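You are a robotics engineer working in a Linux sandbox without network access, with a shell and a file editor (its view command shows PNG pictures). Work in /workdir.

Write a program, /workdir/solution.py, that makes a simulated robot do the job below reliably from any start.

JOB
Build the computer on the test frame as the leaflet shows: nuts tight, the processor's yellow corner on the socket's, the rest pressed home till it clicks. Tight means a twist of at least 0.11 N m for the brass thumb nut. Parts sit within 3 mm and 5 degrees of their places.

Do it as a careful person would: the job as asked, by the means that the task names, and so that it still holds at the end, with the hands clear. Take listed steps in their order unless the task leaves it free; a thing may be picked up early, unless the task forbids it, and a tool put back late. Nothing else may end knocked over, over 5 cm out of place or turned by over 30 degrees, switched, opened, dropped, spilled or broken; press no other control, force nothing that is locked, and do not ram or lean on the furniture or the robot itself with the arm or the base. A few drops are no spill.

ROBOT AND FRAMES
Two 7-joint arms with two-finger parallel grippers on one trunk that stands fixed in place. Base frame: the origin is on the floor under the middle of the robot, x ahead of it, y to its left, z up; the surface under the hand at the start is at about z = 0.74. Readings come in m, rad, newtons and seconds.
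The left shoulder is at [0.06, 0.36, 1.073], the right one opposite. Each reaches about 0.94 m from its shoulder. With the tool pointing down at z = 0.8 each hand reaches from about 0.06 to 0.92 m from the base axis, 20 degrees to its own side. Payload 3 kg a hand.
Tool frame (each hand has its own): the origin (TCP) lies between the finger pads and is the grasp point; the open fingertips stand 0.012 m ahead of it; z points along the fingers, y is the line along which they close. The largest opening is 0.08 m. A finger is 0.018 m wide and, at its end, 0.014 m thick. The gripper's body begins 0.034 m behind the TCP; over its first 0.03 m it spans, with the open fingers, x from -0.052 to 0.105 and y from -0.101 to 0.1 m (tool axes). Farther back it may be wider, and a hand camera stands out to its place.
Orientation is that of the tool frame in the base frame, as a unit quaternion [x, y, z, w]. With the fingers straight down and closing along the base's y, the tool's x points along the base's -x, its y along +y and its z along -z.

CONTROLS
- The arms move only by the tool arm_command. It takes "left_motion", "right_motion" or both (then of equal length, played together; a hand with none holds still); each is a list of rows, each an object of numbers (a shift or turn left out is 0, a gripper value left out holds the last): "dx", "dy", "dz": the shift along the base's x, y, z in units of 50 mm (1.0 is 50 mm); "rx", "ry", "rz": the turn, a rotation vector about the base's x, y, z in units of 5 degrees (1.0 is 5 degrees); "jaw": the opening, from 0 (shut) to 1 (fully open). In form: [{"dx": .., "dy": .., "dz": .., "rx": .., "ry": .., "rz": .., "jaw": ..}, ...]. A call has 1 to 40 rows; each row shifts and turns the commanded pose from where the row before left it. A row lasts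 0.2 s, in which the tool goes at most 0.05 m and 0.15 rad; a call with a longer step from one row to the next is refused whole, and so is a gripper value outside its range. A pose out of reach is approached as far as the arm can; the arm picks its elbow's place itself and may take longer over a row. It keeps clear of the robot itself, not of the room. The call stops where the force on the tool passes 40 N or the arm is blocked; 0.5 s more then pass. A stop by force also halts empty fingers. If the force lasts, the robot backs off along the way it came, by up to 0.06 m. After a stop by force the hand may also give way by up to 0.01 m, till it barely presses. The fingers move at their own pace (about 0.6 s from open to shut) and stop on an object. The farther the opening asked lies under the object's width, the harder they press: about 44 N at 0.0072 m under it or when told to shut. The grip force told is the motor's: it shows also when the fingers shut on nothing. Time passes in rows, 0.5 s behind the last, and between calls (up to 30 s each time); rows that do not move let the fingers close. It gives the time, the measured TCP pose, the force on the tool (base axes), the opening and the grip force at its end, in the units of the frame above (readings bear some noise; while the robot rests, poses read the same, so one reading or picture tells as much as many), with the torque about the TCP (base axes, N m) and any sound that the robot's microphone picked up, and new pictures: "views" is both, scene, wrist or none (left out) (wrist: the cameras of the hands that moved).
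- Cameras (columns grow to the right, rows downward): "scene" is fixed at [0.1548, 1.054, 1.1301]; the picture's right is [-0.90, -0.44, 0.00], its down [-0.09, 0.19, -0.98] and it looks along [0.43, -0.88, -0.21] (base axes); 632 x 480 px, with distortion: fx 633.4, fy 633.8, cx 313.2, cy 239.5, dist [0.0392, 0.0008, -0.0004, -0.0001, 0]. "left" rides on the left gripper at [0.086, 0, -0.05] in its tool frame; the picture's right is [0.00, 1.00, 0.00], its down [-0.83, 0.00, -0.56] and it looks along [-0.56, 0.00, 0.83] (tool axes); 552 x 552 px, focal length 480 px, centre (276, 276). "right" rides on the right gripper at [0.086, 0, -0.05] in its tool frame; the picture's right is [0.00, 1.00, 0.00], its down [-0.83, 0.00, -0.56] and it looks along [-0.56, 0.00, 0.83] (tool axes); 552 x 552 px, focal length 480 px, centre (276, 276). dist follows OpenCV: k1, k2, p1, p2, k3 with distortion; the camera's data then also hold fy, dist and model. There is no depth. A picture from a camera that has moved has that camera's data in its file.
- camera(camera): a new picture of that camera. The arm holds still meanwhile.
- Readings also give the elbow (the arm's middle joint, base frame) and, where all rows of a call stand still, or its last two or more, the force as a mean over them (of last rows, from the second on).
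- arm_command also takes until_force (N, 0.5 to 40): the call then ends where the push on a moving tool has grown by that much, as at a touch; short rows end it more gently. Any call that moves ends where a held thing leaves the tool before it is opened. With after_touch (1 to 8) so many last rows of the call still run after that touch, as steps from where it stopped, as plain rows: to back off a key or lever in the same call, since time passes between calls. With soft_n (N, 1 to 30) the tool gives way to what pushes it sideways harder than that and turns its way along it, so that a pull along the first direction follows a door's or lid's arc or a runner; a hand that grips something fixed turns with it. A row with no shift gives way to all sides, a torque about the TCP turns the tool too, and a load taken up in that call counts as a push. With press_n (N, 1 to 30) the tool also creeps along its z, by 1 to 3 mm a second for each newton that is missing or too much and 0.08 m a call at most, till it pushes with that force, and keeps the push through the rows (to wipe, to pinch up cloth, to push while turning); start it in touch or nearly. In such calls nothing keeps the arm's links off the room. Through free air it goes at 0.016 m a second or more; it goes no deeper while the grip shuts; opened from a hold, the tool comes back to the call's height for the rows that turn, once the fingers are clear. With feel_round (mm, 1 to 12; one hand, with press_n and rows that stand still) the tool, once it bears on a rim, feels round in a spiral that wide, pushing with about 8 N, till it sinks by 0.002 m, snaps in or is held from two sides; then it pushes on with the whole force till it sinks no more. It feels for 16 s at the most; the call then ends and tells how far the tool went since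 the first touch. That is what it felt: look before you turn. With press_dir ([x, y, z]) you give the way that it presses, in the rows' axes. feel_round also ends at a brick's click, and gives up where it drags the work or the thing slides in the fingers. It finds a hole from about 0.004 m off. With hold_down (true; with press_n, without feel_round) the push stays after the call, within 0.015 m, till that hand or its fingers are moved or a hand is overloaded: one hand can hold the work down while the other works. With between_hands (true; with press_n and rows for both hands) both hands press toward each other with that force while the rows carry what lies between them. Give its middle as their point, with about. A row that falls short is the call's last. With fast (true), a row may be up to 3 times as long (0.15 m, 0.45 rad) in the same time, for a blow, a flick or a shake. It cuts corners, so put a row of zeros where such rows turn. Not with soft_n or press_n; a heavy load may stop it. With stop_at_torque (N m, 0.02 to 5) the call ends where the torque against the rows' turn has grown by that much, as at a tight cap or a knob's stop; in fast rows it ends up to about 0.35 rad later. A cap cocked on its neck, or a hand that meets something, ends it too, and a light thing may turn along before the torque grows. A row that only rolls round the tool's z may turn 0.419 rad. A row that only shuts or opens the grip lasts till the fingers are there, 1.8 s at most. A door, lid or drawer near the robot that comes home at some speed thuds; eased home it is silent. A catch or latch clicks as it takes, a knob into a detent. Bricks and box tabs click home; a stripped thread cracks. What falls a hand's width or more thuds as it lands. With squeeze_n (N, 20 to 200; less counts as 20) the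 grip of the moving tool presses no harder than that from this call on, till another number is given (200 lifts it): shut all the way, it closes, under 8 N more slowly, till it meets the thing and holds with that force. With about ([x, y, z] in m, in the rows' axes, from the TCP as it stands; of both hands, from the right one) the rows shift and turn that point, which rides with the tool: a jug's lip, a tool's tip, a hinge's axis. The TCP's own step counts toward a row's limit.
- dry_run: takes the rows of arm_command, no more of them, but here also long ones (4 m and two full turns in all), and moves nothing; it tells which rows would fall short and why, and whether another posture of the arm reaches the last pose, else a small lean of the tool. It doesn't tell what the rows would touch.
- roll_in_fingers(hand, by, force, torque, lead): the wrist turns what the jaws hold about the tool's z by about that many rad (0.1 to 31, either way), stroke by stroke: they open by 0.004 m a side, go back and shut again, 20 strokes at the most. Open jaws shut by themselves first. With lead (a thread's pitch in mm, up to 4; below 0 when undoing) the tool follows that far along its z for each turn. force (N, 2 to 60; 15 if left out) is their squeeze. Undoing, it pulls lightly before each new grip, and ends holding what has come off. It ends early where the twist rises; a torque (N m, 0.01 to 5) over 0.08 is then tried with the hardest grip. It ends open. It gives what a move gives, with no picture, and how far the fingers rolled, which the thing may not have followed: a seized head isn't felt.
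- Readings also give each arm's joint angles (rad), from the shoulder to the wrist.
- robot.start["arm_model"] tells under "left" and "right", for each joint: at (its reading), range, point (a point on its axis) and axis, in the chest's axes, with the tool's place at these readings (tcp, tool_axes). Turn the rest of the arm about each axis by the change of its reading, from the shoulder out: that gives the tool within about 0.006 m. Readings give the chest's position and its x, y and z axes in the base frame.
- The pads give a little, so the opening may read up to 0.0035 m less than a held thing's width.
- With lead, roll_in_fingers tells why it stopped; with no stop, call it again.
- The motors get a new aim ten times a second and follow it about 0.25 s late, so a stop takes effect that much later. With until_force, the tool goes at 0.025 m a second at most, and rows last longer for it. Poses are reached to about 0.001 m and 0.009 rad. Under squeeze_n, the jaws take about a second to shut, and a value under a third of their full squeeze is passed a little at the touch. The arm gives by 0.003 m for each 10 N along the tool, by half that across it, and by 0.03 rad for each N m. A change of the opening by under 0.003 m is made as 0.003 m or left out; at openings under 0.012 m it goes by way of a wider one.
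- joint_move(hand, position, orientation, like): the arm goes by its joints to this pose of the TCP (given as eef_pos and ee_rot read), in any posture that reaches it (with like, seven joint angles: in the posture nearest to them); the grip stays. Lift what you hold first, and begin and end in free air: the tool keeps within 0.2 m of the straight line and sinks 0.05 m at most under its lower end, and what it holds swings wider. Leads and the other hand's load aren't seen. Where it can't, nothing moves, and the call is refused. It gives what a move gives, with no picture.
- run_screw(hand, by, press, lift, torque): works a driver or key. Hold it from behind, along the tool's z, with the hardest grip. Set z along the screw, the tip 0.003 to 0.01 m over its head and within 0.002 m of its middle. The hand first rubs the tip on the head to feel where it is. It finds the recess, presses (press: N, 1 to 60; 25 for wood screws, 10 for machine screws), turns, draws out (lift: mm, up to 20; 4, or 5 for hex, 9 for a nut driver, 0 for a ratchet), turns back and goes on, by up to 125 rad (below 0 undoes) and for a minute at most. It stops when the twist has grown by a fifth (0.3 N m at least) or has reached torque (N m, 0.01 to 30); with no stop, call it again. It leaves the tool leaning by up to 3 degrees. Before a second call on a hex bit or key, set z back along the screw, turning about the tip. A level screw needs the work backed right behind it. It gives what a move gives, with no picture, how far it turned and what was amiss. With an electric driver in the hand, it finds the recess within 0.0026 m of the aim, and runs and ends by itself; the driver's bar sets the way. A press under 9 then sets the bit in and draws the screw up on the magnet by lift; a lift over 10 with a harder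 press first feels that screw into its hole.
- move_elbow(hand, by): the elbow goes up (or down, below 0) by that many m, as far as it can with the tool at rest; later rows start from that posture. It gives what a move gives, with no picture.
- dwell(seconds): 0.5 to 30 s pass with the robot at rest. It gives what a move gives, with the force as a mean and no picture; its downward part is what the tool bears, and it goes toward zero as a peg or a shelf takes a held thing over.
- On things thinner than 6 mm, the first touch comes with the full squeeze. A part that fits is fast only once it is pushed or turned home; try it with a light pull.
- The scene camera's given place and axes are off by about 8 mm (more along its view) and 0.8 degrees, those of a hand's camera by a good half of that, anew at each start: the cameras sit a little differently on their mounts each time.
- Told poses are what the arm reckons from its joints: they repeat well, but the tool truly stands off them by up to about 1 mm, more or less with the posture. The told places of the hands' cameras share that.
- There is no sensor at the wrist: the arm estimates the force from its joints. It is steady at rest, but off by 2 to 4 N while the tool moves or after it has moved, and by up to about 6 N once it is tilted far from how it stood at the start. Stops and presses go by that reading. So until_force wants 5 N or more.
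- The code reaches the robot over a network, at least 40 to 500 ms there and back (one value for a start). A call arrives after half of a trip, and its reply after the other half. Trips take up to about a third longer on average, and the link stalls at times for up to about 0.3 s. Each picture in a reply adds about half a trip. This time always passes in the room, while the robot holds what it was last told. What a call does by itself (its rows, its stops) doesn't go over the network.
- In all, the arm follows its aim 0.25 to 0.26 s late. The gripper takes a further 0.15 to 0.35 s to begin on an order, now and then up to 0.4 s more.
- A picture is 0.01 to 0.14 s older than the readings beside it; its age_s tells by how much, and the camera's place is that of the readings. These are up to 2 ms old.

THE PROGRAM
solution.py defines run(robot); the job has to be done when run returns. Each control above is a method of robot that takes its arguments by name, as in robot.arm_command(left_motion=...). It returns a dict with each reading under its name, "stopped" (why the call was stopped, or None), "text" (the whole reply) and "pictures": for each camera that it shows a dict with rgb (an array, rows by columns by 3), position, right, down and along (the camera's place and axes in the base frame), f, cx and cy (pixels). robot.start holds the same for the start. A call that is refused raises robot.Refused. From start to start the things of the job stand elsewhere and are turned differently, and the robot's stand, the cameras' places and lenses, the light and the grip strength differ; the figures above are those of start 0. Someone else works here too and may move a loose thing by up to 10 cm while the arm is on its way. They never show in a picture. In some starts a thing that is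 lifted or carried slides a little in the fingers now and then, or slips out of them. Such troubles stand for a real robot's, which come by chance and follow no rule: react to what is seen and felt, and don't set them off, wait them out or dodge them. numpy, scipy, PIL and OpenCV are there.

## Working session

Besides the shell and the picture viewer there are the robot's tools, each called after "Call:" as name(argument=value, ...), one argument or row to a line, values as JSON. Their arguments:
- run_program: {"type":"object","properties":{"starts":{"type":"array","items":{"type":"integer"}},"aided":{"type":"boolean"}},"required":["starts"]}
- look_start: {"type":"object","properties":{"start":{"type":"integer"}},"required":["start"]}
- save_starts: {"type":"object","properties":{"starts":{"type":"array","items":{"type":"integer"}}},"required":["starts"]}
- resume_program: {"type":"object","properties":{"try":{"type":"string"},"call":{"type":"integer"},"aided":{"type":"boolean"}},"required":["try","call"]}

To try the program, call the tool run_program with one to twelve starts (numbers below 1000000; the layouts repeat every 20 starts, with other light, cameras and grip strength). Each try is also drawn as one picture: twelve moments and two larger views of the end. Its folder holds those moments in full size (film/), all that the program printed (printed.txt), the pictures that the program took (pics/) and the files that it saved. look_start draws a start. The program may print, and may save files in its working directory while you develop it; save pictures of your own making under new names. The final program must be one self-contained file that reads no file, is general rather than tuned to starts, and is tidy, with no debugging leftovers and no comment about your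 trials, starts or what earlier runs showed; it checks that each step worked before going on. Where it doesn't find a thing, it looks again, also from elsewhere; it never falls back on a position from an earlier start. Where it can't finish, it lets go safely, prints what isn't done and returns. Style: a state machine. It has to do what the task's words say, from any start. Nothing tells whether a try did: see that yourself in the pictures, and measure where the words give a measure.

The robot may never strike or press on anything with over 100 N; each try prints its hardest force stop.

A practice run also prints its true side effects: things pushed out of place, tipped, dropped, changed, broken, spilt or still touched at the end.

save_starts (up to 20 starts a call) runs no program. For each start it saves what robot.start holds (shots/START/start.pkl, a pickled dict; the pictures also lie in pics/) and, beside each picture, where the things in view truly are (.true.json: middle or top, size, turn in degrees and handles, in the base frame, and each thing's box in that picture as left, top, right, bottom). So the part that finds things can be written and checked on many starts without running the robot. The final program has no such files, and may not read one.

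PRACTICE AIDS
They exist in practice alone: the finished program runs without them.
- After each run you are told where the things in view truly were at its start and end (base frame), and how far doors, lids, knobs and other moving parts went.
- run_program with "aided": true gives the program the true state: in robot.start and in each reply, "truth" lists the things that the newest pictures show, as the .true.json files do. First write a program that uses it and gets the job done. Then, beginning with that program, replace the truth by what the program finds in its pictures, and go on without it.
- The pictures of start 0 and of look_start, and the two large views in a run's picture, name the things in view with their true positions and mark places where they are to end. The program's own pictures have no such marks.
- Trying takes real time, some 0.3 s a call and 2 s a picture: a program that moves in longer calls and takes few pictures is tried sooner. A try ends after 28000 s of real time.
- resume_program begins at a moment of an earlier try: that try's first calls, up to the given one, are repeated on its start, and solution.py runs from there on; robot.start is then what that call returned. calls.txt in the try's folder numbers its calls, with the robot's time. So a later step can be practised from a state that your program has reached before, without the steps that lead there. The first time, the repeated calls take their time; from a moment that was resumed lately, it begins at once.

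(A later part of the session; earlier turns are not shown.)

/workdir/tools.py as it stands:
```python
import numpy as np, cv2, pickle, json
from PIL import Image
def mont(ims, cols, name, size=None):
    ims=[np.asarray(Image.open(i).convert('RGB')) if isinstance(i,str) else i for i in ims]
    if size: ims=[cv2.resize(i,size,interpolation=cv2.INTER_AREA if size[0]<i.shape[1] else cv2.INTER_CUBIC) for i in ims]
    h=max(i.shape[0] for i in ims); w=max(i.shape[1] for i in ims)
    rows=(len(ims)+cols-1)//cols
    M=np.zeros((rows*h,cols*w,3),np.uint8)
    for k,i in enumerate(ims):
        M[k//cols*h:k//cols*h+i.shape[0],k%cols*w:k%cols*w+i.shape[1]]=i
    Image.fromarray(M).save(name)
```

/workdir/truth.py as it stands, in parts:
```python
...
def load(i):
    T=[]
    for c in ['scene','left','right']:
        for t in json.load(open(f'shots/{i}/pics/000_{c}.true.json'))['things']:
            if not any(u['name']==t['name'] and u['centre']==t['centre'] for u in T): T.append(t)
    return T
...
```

View /workdir/tmp/a.png

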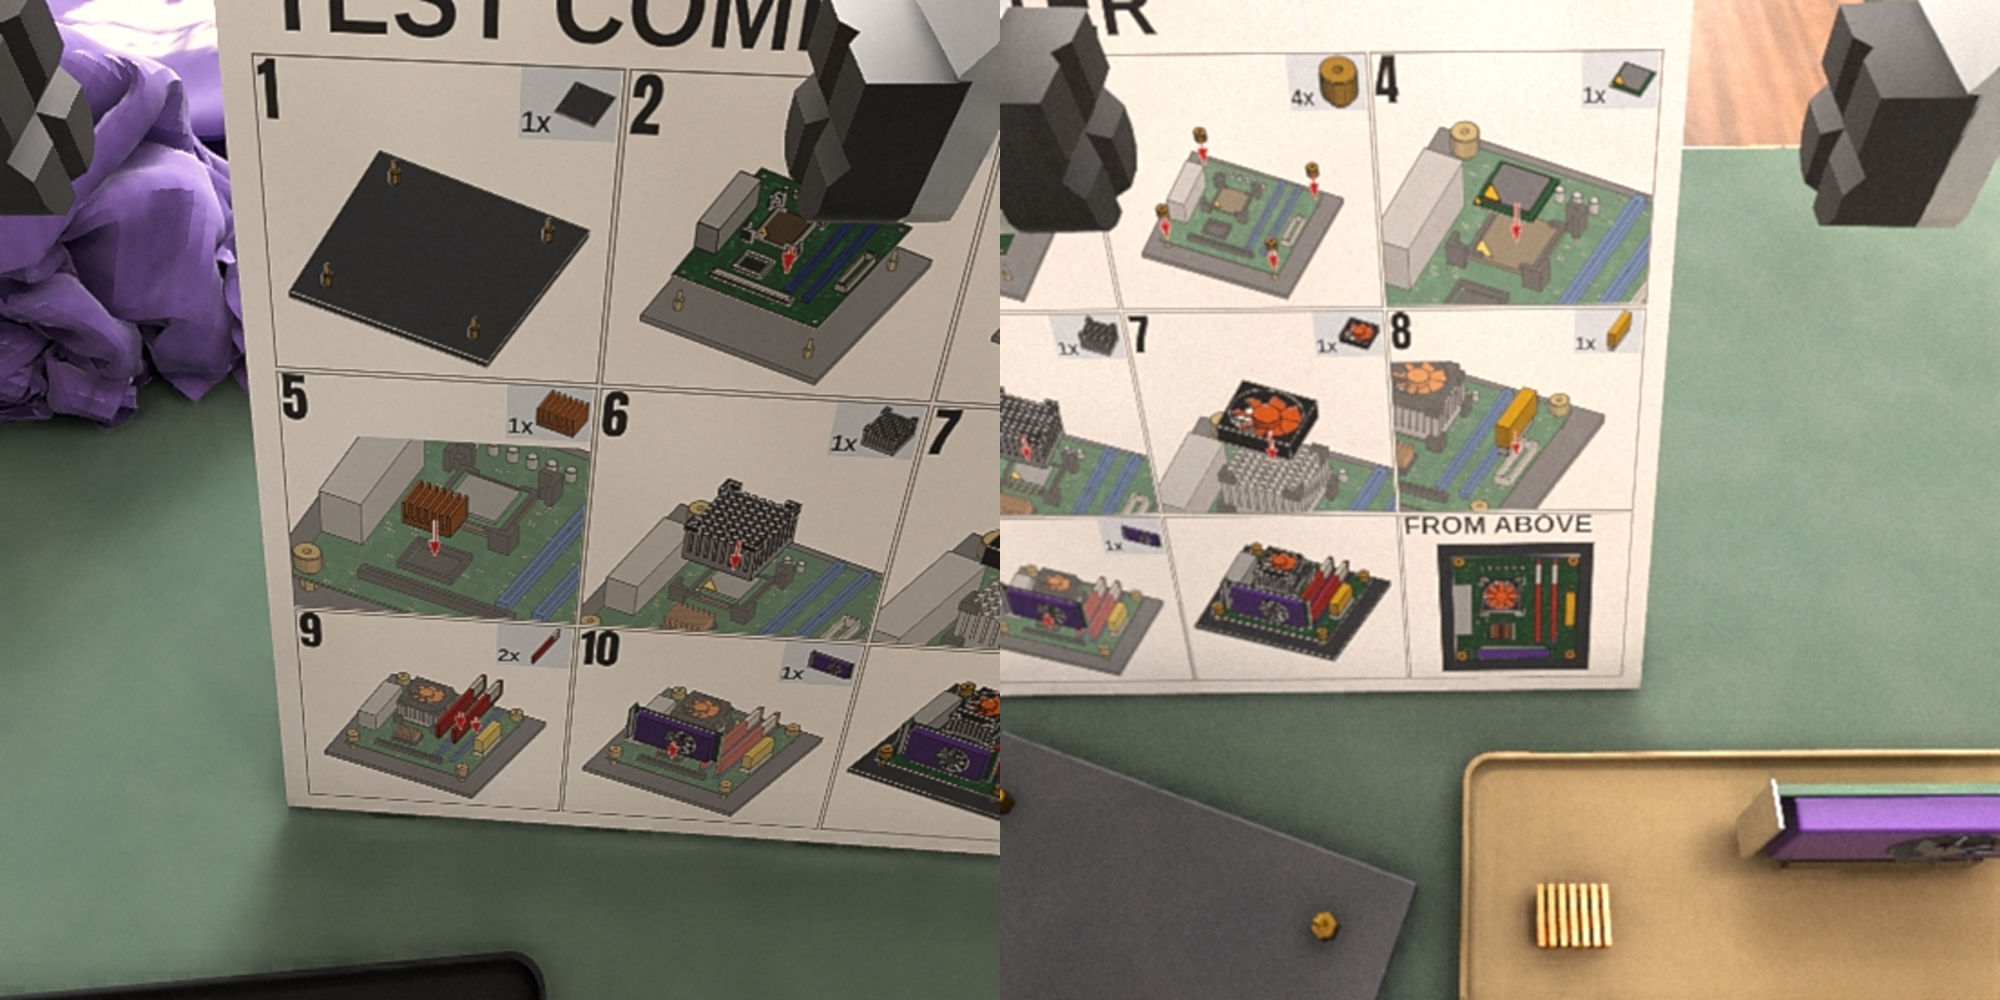

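```bash
cd /workdir; cat > devlib.py <<'E'
import numpy as np, pickle, time, os
from scipy.spatial.transform import Rotation as Rot
DOWN=np.diag([-1.,1,-1])
CAM=np.array([0.086,0,-0.05])
def rz(a): return Rot.from_euler('z',a,degrees=True).as_matrix()
def ry(a): return Rot.from_euler('y',a,degrees=True).as_matrix()
def rx(a): return Rot.from_euler('x',a,degrees=True).as_matrix()
def tool(yaw,lean=0):
    # lean>0: camera looks more straight down
    return rz(yaw)@ry(lean)@DOWN
class Dev:
    def __init__(s,robot):
        s.r=robot; s.last=dict(robot.start); s.shots=[]; s.truth=list(robot.start.get('truth',[]))
    def up(s,rep):
        s.last.update(rep); 
        return rep
    def pose(s,h): return np.array(s.last[h+'_eef_pos']),Rot.from_quat(s.last[h+'_ee_rot']).as_matrix()
    def rows(s,h,p,R=None,v=0.04,w=0.13,jaw=None):
        p0,R0=s.pose(h)
        if R is None: R=R0
        d=np.array(p)-p0; rv=Rot.from_matrix(R@R0.T).as_rotvec()
        n=max(1,int(np.ceil(max(np.linalg.norm(d)/v,np.linalg.norm(rv)/w))))
        row=dict(zip(['dx','dy','dz'],(d/n/0.05).tolist())); row.update(zip(['rx','ry','rz'],(np.degrees(rv)/n/5).tolist()))
        if jaw is not None: row['jaw']=jaw/0.08
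        return [row]*n
    def move(s,h,p,R=None,v=0.04,w=0.13,jaw=None,say=True,**k):
        rows=s.rows(h,p,R,v,w,jaw)
        for i in range(0,len(rows),40):
            rep=s.up(s.r.arm_command(**{h+'_motion':rows[i:i+40]},**k))
            if rep['stopped']: break
        if say: s.say(h,p,R,rep)
        return rep
    def say(s,h,p,R,rep):
        q,Q=s.pose(h)
        print(f"t={rep['time']:.1f} {h} at {np.round(q,4)} err {np.round((q-p)*1e3,1) if p is not None else ''} rot {np.round(np.degrees(Rot.from_matrix(Q@R.T).as_rotvec()),2) if R is not None else ''} F {rep.get(h+'_force')} T {rep.get(h+'_wrist_torque')} w {rep.get(h+'_grip_width')} gf {rep.get(h+'_grip_force')} stop {rep['stopped']}", s.extra(rep))
    def extra(s,rep):
        return [l for l in rep['text'].split('\n') if not l.startswith(('left_','right_','chest','time'))]
    def jaw(s,h,w,n=1,**k):
        rep=s.up(s.r.arm_command(**{h+'_motion':[{'jaw':w/0.08}]*n},**k)); s.say(h,None,None,rep); return rep
    def shot(s,h,tag=''):
        rep=s.up(s.r.camera(camera=h)); pic=dict(rep['pictures'][h]); 
        if h!='scene':
            pic['p'],pic['R']=s.pose(h); pic['width']=s.last[h+'_grip_width']; pic['q']=s.last[h+'_joint angles']
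        pic['hand']=h; pic['tag']=tag; pic['truth']=rep.get('truth')
        s.shots.append(pic); return pic
    def view(s,h,target,dist,yaw,lean,tag=''):
        R=tool(yaw,lean); along=R@np.array([-0.563,0,0.8264])
        p=np.array(target)-dist*along-R@CAM
        s.move(h,p,R); return s.shot(h,tag)
    def save(s,name='shots.pkl'):
        pickle.dump(s.shots,open(name,'wb'))
E
cat > solution.py <<'E'
import sys; sys.path.insert(0,'/workdir')
from devlib import *
def run(robot):
    print(os.getcwd(), dir(robot))
    d=Dev(robot)
    B=[0.431-0.02,0.281,0.755]
    B=[0.409,0.281,0.755]
    r=d.move('left',[0.43,0.28,1.0],tool(0)); print(r['text']); print(r.keys())
    for yaw,lean,dist in [(0,34,0.26),(0,34,0.2),(0,0,0.24),(-45,0,0.24),(-90,0,0.24),(-90,34,0.22),(-130,0,0.24),(-60,10,0.22),(0,10,0.22),(45,0,0.24),(90,0,0.24),(45,20,0.22),(0,0,0.3)]:
        d.view('left',B,dist,yaw,lean,'board')
    F=[0.429,-0.025,0.75]
    d.move('right',[0.45,-0.4,1.03],tool(0))
    d.view('left',F,0.3,0,34,'frame')
    d.view('left',F,0.3,0,10,'frame')
    d.view('left',F,0.3,-45,10,'frame')
    d.move('left',[0.43,0.28,1.0],tool(0))
    T=[0.43,-0.31,0.75]
    for yaw,lean,dist in [(0,34,0.32),(0,0,0.3),(45,0,0.3),(90,0,0.3),(0,0,0.3),(-45,0,0.3),(-90,0,0.3)]:
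        d.view('right',T,dist,yaw,lean,'tray')
    d.save()
E
```

```text
(no output)
```

Call:
run_program(
  starts=[10],
  aided=true,
)

```text
start 10: the program ran to its end; ended at 53 s after 49 calls; force stops 0; side effects: none; picture: runs/003_start10/film.png
truly, at the start (base frame, m): test frame middle [0.429, -0.025, 0.758], turned -86.0 degrees; mainboard middle [0.409, 0.281, 0.77], turned -81.0 degrees; processor middle [0.355, -0.324, 0.755], turned -88.0 degrees; brass thumb nut middle [0.523, 0.391, 0.752], turned -81.0 degrees; brass thumb nut middle [0.532, 0.337, 0.752], turned -81.0 degrees; brass thumb nut middle [0.541, 0.282, 0.752], turned -81.0 degrees; brass thumb nut middle [0.549, 0.228, 0.752], turned -81.0 degrees; processor heat sink middle [0.359, -0.399, 0.762], turned -88.0 degrees; processor fan middle [0.449, -0.397, 0.751], turned -88.0 degrees; copper chipset cooler middle [0.518, -0.224, 0.752], turned -88.0 degrees; yellow power module middle [0.419, -0.294, 0.75], turned 101.0 degrees; red memory module middle [0.388, -0.218, 0.761], turned -88.0 degrees; red memory module middle [0.389, -0.258, 0.761], turned -88.0 degrees; purple graphics card middle [0.55, -0.354, 0.78], turned -88.0 degrees; black mainboard tray middle [0.436, 0.306, 0.746], turned -81.0 degrees; computer leaflet middle [0.723, 0.019, 0.873], turned -86.0 degrees
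truly, at the end (base frame, m): test frame middle [0.429, -0.025, 0.758], turned -86.0 degrees; mainboard middle [0.409, 0.281, 0.77], turned -81.0 degrees; processor middle [0.355, -0.324, 0.755], turned -88.0 degrees; brass thumb nut middle [0.532, 0.337, 0.752], turned -81.0 degrees; brass thumb nut middle [0.541, 0.282, 0.752], turned -81.0 degrees; brass thumb nut middle [0.549, 0.228, 0.752], turned -81.0 degrees; processor heat sink middle [0.359, -0.399, 0.762], turned -88.0 degrees; processor fan middle [0.449, -0.397, 0.751], turned -88.0 degrees; copper chipset cooler middle [0.518, -0.224, 0.752], turned -88.0 degrees; yellow power module middle [0.419, -0.294, 0.75], turned 101.0 degrees; red memory module middle [0.388, -0.218, 0.761], turned -88.0 degrees; red memory module middle [0.389, -0.258, 0.761], turned -88.0 degrees; purple graphics card middle [0.55, -0.354, 0.78], turned -88.0 degrees; beige component tray middle [0.446, -0.312, 0.749], turned -88.0 degrees; black mainboard tray middle [0.436, 0.306, 0.746], turned -81.0 degrees; computer leaflet middle [0.723, 0.019, 0.873], turned -86.0 degrees
 None ["right joints allow a turn about the tool's z of: [2.967, -4.363]"]
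t=32.1 left at [ 0.4708 -0.0253  0.962 ] err [-0.1 -0.3  1.6] rot [-0.03  0.08 -0.11] F [0.8, -0.3, -1.6] T [0.11, 0.22, -0.18] w 0.08 gf 0.0 stop None ["left joints allow a turn about the tool's z of: [5.061, -1.396]"]
t=34.3 left at [ 0.3815 -0.0254  0.9579] err [-0.2 -0.4 -1.4] rot [-0.1   0.33  0.12] F [-0.4, -0.4, -0.2] T [0.06, 0.14, -0.05] w 0.08 gf 0.1 stop None ["left joints allow a turn about the tool's z of: [5.236, -1.222]"]
t=36.3 left at [0.395  0.0087 0.9593] err [-0.6  0.3 -0. ] rot [ 0.09 -0.22 -0.22] F [-0.5, -0.9, -0.2] T [0.13, -0.09, -0.11] w 0.08 gf 0.0 stop None ["left joints allow a turn about the tool's z of: [4.363, -1.92]"]
t=38.4 left at [0.4306 0.2799 0.9997] err [ 0.6 -0.1 -0.3] rot [-0.11 -0.11  0.34] F [-0.1, -1.8, -0.4] T [0.22, -0.02, -0.06] w 0.08 gf 0.0 stop None ["left joints allow a turn about the tool's z of: [4.712, -2.618]"]
t=39.9 right at [ 0.4713 -0.3094  0.9807] err [-0.6  0.6  0.3] rot [-0.29  0.08 -0.15] F [0.3, 1.6, 1.0] T [-0.03, -0.19, 0.07] w 0.08 gf 0.1 stop None ["right joints allow a turn about the tool's z of: [1.92, -3.665]"]
t=41.5 right at [ 0.3488 -0.3111  0.9468] err [ 1.7 -1.1 -1.1] rot [ 0.34 -0.11  0.23] F [-0.2, -0.5, -0.7] T [0.15, 0.0, 0.09] w 0.08 gf 0.1 stop None ["right joints allow a turn about the tool's z of: [2.618, -4.538]"]
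t=43.5 right at [ 0.3704 -0.368   0.9484] err [-1.   0.6  0.5] rot [-0.12 -0.3   0.54] F [-1.3, 0.8, -0.4] T [0.08, -0.16, 0.11] w 0.08 gf 0.0 stop None ["right joints allow a turn about the tool's z of: [3.665, -3.665]"]
t=45.4 right at [ 0.4298 -0.3934  0.9483] err [-0.2 -0.5  0.4] rot [ 0.    0.32 -0.16] F [-0.2, 0.2, 0.2] T [0.09, -0.1, 0.17] w 0.08 gf 0.1 stop None ["right joints allow a turn about the tool's z of: [3.84, -2.793]"]
t=48.6 right at [ 0.3466 -0.3101  0.9481] err [-0.5 -0.1  0.2] rot [-0.46  0.   -0.34] F [-0.3, 0.2, 1.5] T [0.17, -0.09, 0.17] w 0.08 gf 0.0 stop None ["right joints allow a turn about the tool's z of: [2.618, -4.538]"]
t=50.4 right at [ 0.3711 -0.2507  0.9478] err [-0.3  0.7 -0.1] rot [ 0.11 -0.04 -0.03] F [-0.2, 0.0, -0.4] T [0.11, -0.24, 0.08] w 0.08 gf 0.1 stop None ["right joints allow a turn about the tool's z of: [1.745, -5.585]"]
t=52.5 right at [ 0.4299 -0.2276  0.9481] err [-0.1 -0.5  0.2] rot [ 0.08  0.08 -0.16] F [-1.7, 0.5, 1.5] T [-0.16, -0.14, 0.14] w 0.08 gf 0.0 stop None ["right joints allow a turn about the tool's z of: [0.873, -6.283]"]
```

```bash
cd /workdir; ls runs/003_start10 runs/003_start10/*/ | head -80; head -40 runs/003_start10/printed.txt; head -5 runs/003_start10/calls.txt
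```

```text
runs/003_start10:
calls.txt
film
film.png
pics
printed.txt
shots.pkl
solution.py

runs/003_start10/film/:
00_0s.png
01_6s.png
02_12s.png
03_12s.png
04_19s.png
05_25s.png
06_32s.png
07_38s.png
08_44s.png
09_44s.png
10_49s.png
11_53s.png

runs/003_start10/pics/:
000_left.json
000_left.png
000_right.json
000_right.png
000_scene.json
000_scene.png
003_left.json
003_left.png
005_left.json
005_left.png
008_left.json
008_left.png
010_left.json
010_left.png
012_left.json
012_left.png
015_left.json
015_left.png
017_left.json
017_left.png
019_left.json
019_left.png
022_left.json
022_left.png
024_left.json
024_left.png
026_left.json
026_left.png
029_left.json
029_left.png
031_left.json
031_left.png
035_left.json
035_left.png
037_left.json
037_left.png
039_left.json
039_left.png
043_right.json
043_right.png
045_right.json
045_right.png
048_right.json
048_right.png
050_right.json
050_right.png
053_right.json
053_right.png
055_right.json
055_right.png
057_right.json
057_right.png
/workdir/runs/003_start10 ['Refused', '__class__', '__delattr__', '__dict__', '__dir__', '__doc__', '__eq__', '__firstlineno__', '__format__', '__ge__', '__getattr__', '__getattribute__', '__getstate__', '__gt__', '__hash__', '__init__', '__init_subclass__', '__le__', '__lt__', '__module__', '__ne__', '__new__', '__reduce__', '__reduce_ex__', '__repr__', '__setattr__', '__sizeof__', '__static_attributes__', '__str__', '__subclasshook__', '__weakref__', '_answer', '_n', 'start']
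t=1.6 left at [0.4293 0.2808 0.9997] err [-0.7  0.8 -0.3] rot [ 0.   -0.23  0.  ] F [0.6, 0.1, 0.6] T [0.12, -0.05, -0.11] w 0.08 gf 0.1 stop None ["left joints allow a turn about the tool's z of: [4.712, -2.618]"]
time: 1.6
left_eef_pos: [0.4293, 0.2808, 0.9997]
left_ee_rot: [0.0, 1.0, 0.0, 0.002]
left_force: [0.6, 0.1, 0.6]
left_wrist_torque: [0.12, -0.05, -0.11]
left_grip_width: 0.08
left_grip_force: 0.1
left_joint angles: [0.127, -0.428, 0.087, 2.71, 0.045, 0.855, 0.176]
left_elbow: [0.0032, 0.36, 1.3952]
right_eef_pos: [0.5818, -0.1839, 1.0137]
right_ee_rot: [0.0, 1.0, 0.0, 0.0]
right_force: [-0.1, -0.4, 0.7]
right_wrist_torque: [0.15, -0.08, 0.05]
right_grip_width: 0.08
right_grip_force: 0.0
right_joint angles: [0.244, 0.072, 0.082, 2.135, -0.007, 0.935, 0.332]
right_elbow: [0.16, -0.3277, 1.3822]
left joints allow a turn about the tool's z of: [4.712, -2.618]
chest position: [0.0, 0.0001, 1.0729]
chest axes: [[1.0, 0.0, -0.0001], [0.0, 1.0, 0.0], [0.0001, 0.0, 1.0]]
dict_keys(['stopped', 'text', 'time', 'left_eef_pos', 'left_ee_rot', 'left_force', 'left_wrist_torque', 'left_grip_width', 'left_grip_force', 'left_joint angles', 'left_elbow', 'right_eef_pos', 'right_ee_rot', 'right_force', 'right_wrist_torque', 'right_grip_width', 'right_grip_force', 'right_joint angles', 'right_elbow', "left joints allow a turn about the tool's z of", 'chest position', 'chest axes', 'truth', 'pictures'])
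t=3.1 left at [0.4516 0.2804 0.925 ] err [ 0.5 -0.6 -0.4] rot [-0.18  0.08 -0.19] F [0.0, -1.0, 0.4] T [0.09, 0.08, -0.12] w 0.08 gf 0.0 stop None ["left joints allow a turn about the tool's z of: [3.665, -1.92]"]
t=4.2 left at [0.4517 0.2805 0.8662] err [ 0.3 -0.5  0.8] rot [-0.03  0.19 -0.11] F [0.3, 0.4, -0.2] T [0.01, 0.08, -0.12] w 0.08 gf 0.0 stop None ["left joints allow a turn about the tool's z of: [3.84, -1.92]"]
t=5.8 left at [0.36   0.2813 0.9029] err [ 0.1  0.3 -0.4] rot [ 0.23 -0.23  0.46] F [0.8, 0.4, 0.0] T [0.02, 0.04, -0.1] w 0.08 gf 0.1 stop None ["left joints allow a turn about the tool's z of: [4.712, -2.618]"]
t=7.8 left at [0.3735 0.3158 0.904 ] err [-0.8  0.1  0.7] rot [-0.11  0.04 -0.13] F [-0.2, -0.3, 0.2] T [0.07, -0.17, -0.07] w 0.08 gf 0.0 stop None ["left joints allow a turn about the tool's z of: [3.665, -3.491]"]
t=9.8 left at [0.41   0.3295 0.9031] err [ 1.  -0.6 -0.2] rot [ 0.24  0.41 -0.16] F [-1.1, -0.9, 1.0] T [0.05, -0.14, -0.16] w 0.08 gf 0.0 stop None ["left joints allow a turn about the tool's z of: [2.967, -3.665]"]
t=11.7 left at [0.4079 0.2383 0.8854] err [-1.1 -0.4 -0. ] rot [-0.21 -0.61  0.07] F [1.5, 0.5, -0.5] T [-0.01, 0.23, -0.1] w 0.08 gf 0.0 stop None ["left joints allow a turn about the tool's z of: [2.967, -2.618]"]
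t=13.7 left at [0.4418 0.3188 0.9042] err [1.2 0.2 0.9] rot [-0.1  -0.05 -0.61] F [-0.2, -2.1, -0.6] T [0.22, 0.08, -0.2] w 0.08 gf 0.1 stop None ["left joints allow a turn about the tool's z of: [1.571, -4.363]"]
t=16.4 left at [0.4008 0.2941 0.8906] err [-1.   0.6 -0.8] rot [ 0.04 -0.11  0.53] F [0.4, -0.8, 0.7] T [0.15, 0.12, -0.18] w 0.08 gf 0.0 stop None ["left joints allow a turn about the tool's z of: [3.142, -2.793]"]
t=18.6 left at [0.3954 0.281  0.8908] err [ 0.8  0.  -0.6] rot [-0.24  0.21 -0.09] F [1.1, -0.8, 0.4] T [0.13, 0.15, -0.16] w 0.08 gf 0.0 stop None ["left joints allow a turn about the tool's z of: [3.84, -1.92]"]
t=20.6 left at [0.3745 0.2464 0.9036] err [0.2 0.1 0.3] rot [ 0.04 -0.11  0.03] F [0.7, -0.6, -0.5] T [0.19, 0.17, -0.19] w 0.08 gf 0.2 stop None ["left joints allow a turn about the tool's z of: [5.585, -1.745]"]
t=22.6 left at [0.408  0.2312 0.9035] err [-1.  -0.7  0.2] rot [ 0.    0.   -0.16] F [-0.8, -0.3, -0.3] T [0.08, -0.08, -0.1] w 0.08 gf 0.0 stop None ["left joints allow a turn about the tool's z of: [5.76, -0.349]"]
t=24.8 left at [0.4165 0.2886 0.892 ] err [0.8 0.9 0.2] rot [-0.26  0.08 -0.19] F [0.6, -1.0, 0.1] T [0.09, -0.01, -0.16] w 0.08 gf 0.1 stop None ["left joints allow a turn about the tool's z of: [4.189, -1.396]"]
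t=27.0 left at [0.3257 0.2807 0.9527] err [-0.4 -0.3 -0.2] rot [ 0.23 -0.23  0.23] F [0.8, 0.0, 0.0] T [0.1, 0.21, -0.11] w 0.08 gf 0.0 stop None ["left joints allow a turn about the tool's z of: [3.665, -2.618]"]
t=29.0 right at [ 0.45   -0.4008  1.0296] err [ 0.  -0.8 -0.4] rot [ 0.23 -0.11  0.  ] F [-0.3, 0.0, -0.6] T [0.19, -0.09, -0.01] w 0.08 gf 0.1 stop None ["right joints allow a turn about the tool's z of: [2.967, -4.363]"]
t=32.1 left at [ 0.4708 -0.0253  0.962 ] err [-0.1 -0.3  1.6] rot [-0.03  0.08 -0.11] F [0.8, -0.3, -1.6] T [0.11, 0.22, -0.18] w 0.08 gf 0.0 stop None ["left joints allow a turn about the tool's z of: [5.061, -1.396]"]
t=34.3 left at [ 0.3815 -0.0254  0.9579] err [-0.2 -0.4 -1.4] rot [-0.1   0.33  0.12] F [-0.4, -0.4, -0.2] T [0.06, 0.14, -0.05] w 0.08 gf 0.1 stop None ["left joints allow a turn about the tool's z of: [5.236, -1.222]"]
t=36.3 left at [0.395  0.0087 0.9593] err [-0.6  0.3 -0. ] rot [ 0.09 -0.22 -0.22] F [-0.5, -0.9, -0.2] T [0.13, -0.09, -0.11] w 0.08 gf 0.0 stop None ["left joints allow a turn about the tool's z of: [4.363, -1.92]"]
1 1.6 s arm_command
2 3.1 s arm_command
3 3.2 s camera
4 4.2 s arm_command
5 4.2 s camera
```

View /workdir/runs/003_start10/film.png

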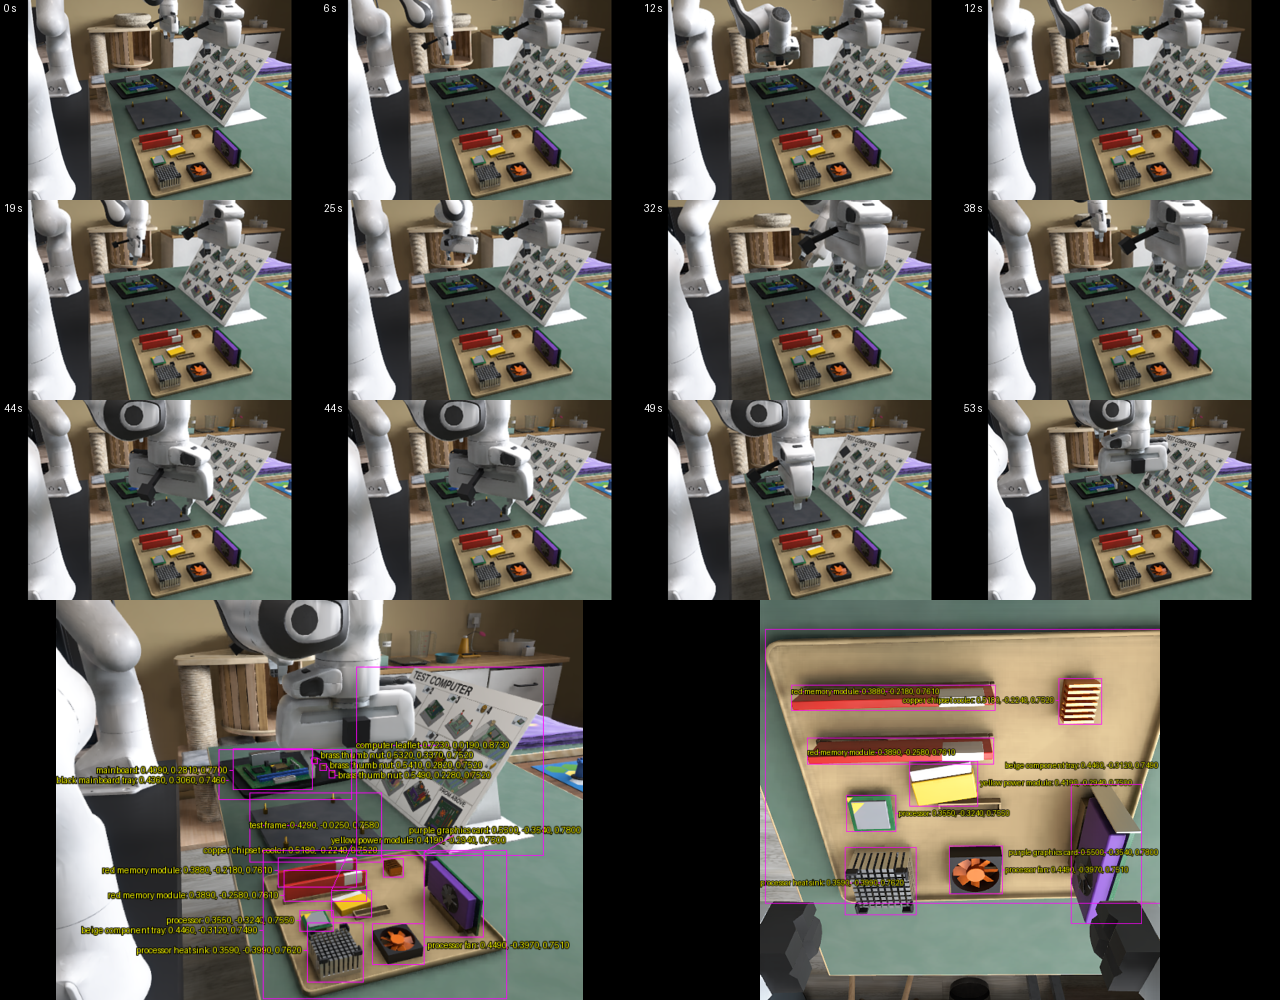

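```bash
cd /workdir; python3 -c "
from tools import *
S=pickle.load(open('runs/003_start10/shots.pkl','rb'))
mont([s['rgb'] for s in S[:4]],2,'tmp/a.png',(1000,1000))
mont([s['rgb'] for s in S[4:13]],3,'tmp/b.png',(660,660))
mont([s['rgb'] for s in S[13:22]],3,'tmp/c.png',(660,660))
print(S[0]['truth'][0], S[0]['position'],S[0]['right'],S[0]['down'],S[0]['p'])
"
```

```text
{'name': 'test frame', 'centre': [0.429, -0.025, 0.758], 'size': [0.21, 0.21, 0.036], 'yaw': -86.0, 'tilt': 0, 'foot_top_z': [0.74, 0.776]} [0.4103 0.2806 1.015 ] [ 0.0012  1.     -0.002 ] [ 1.0e+00 -1.2e-03  4.0e-04] [0.4516 0.2804 0.925 ]
```

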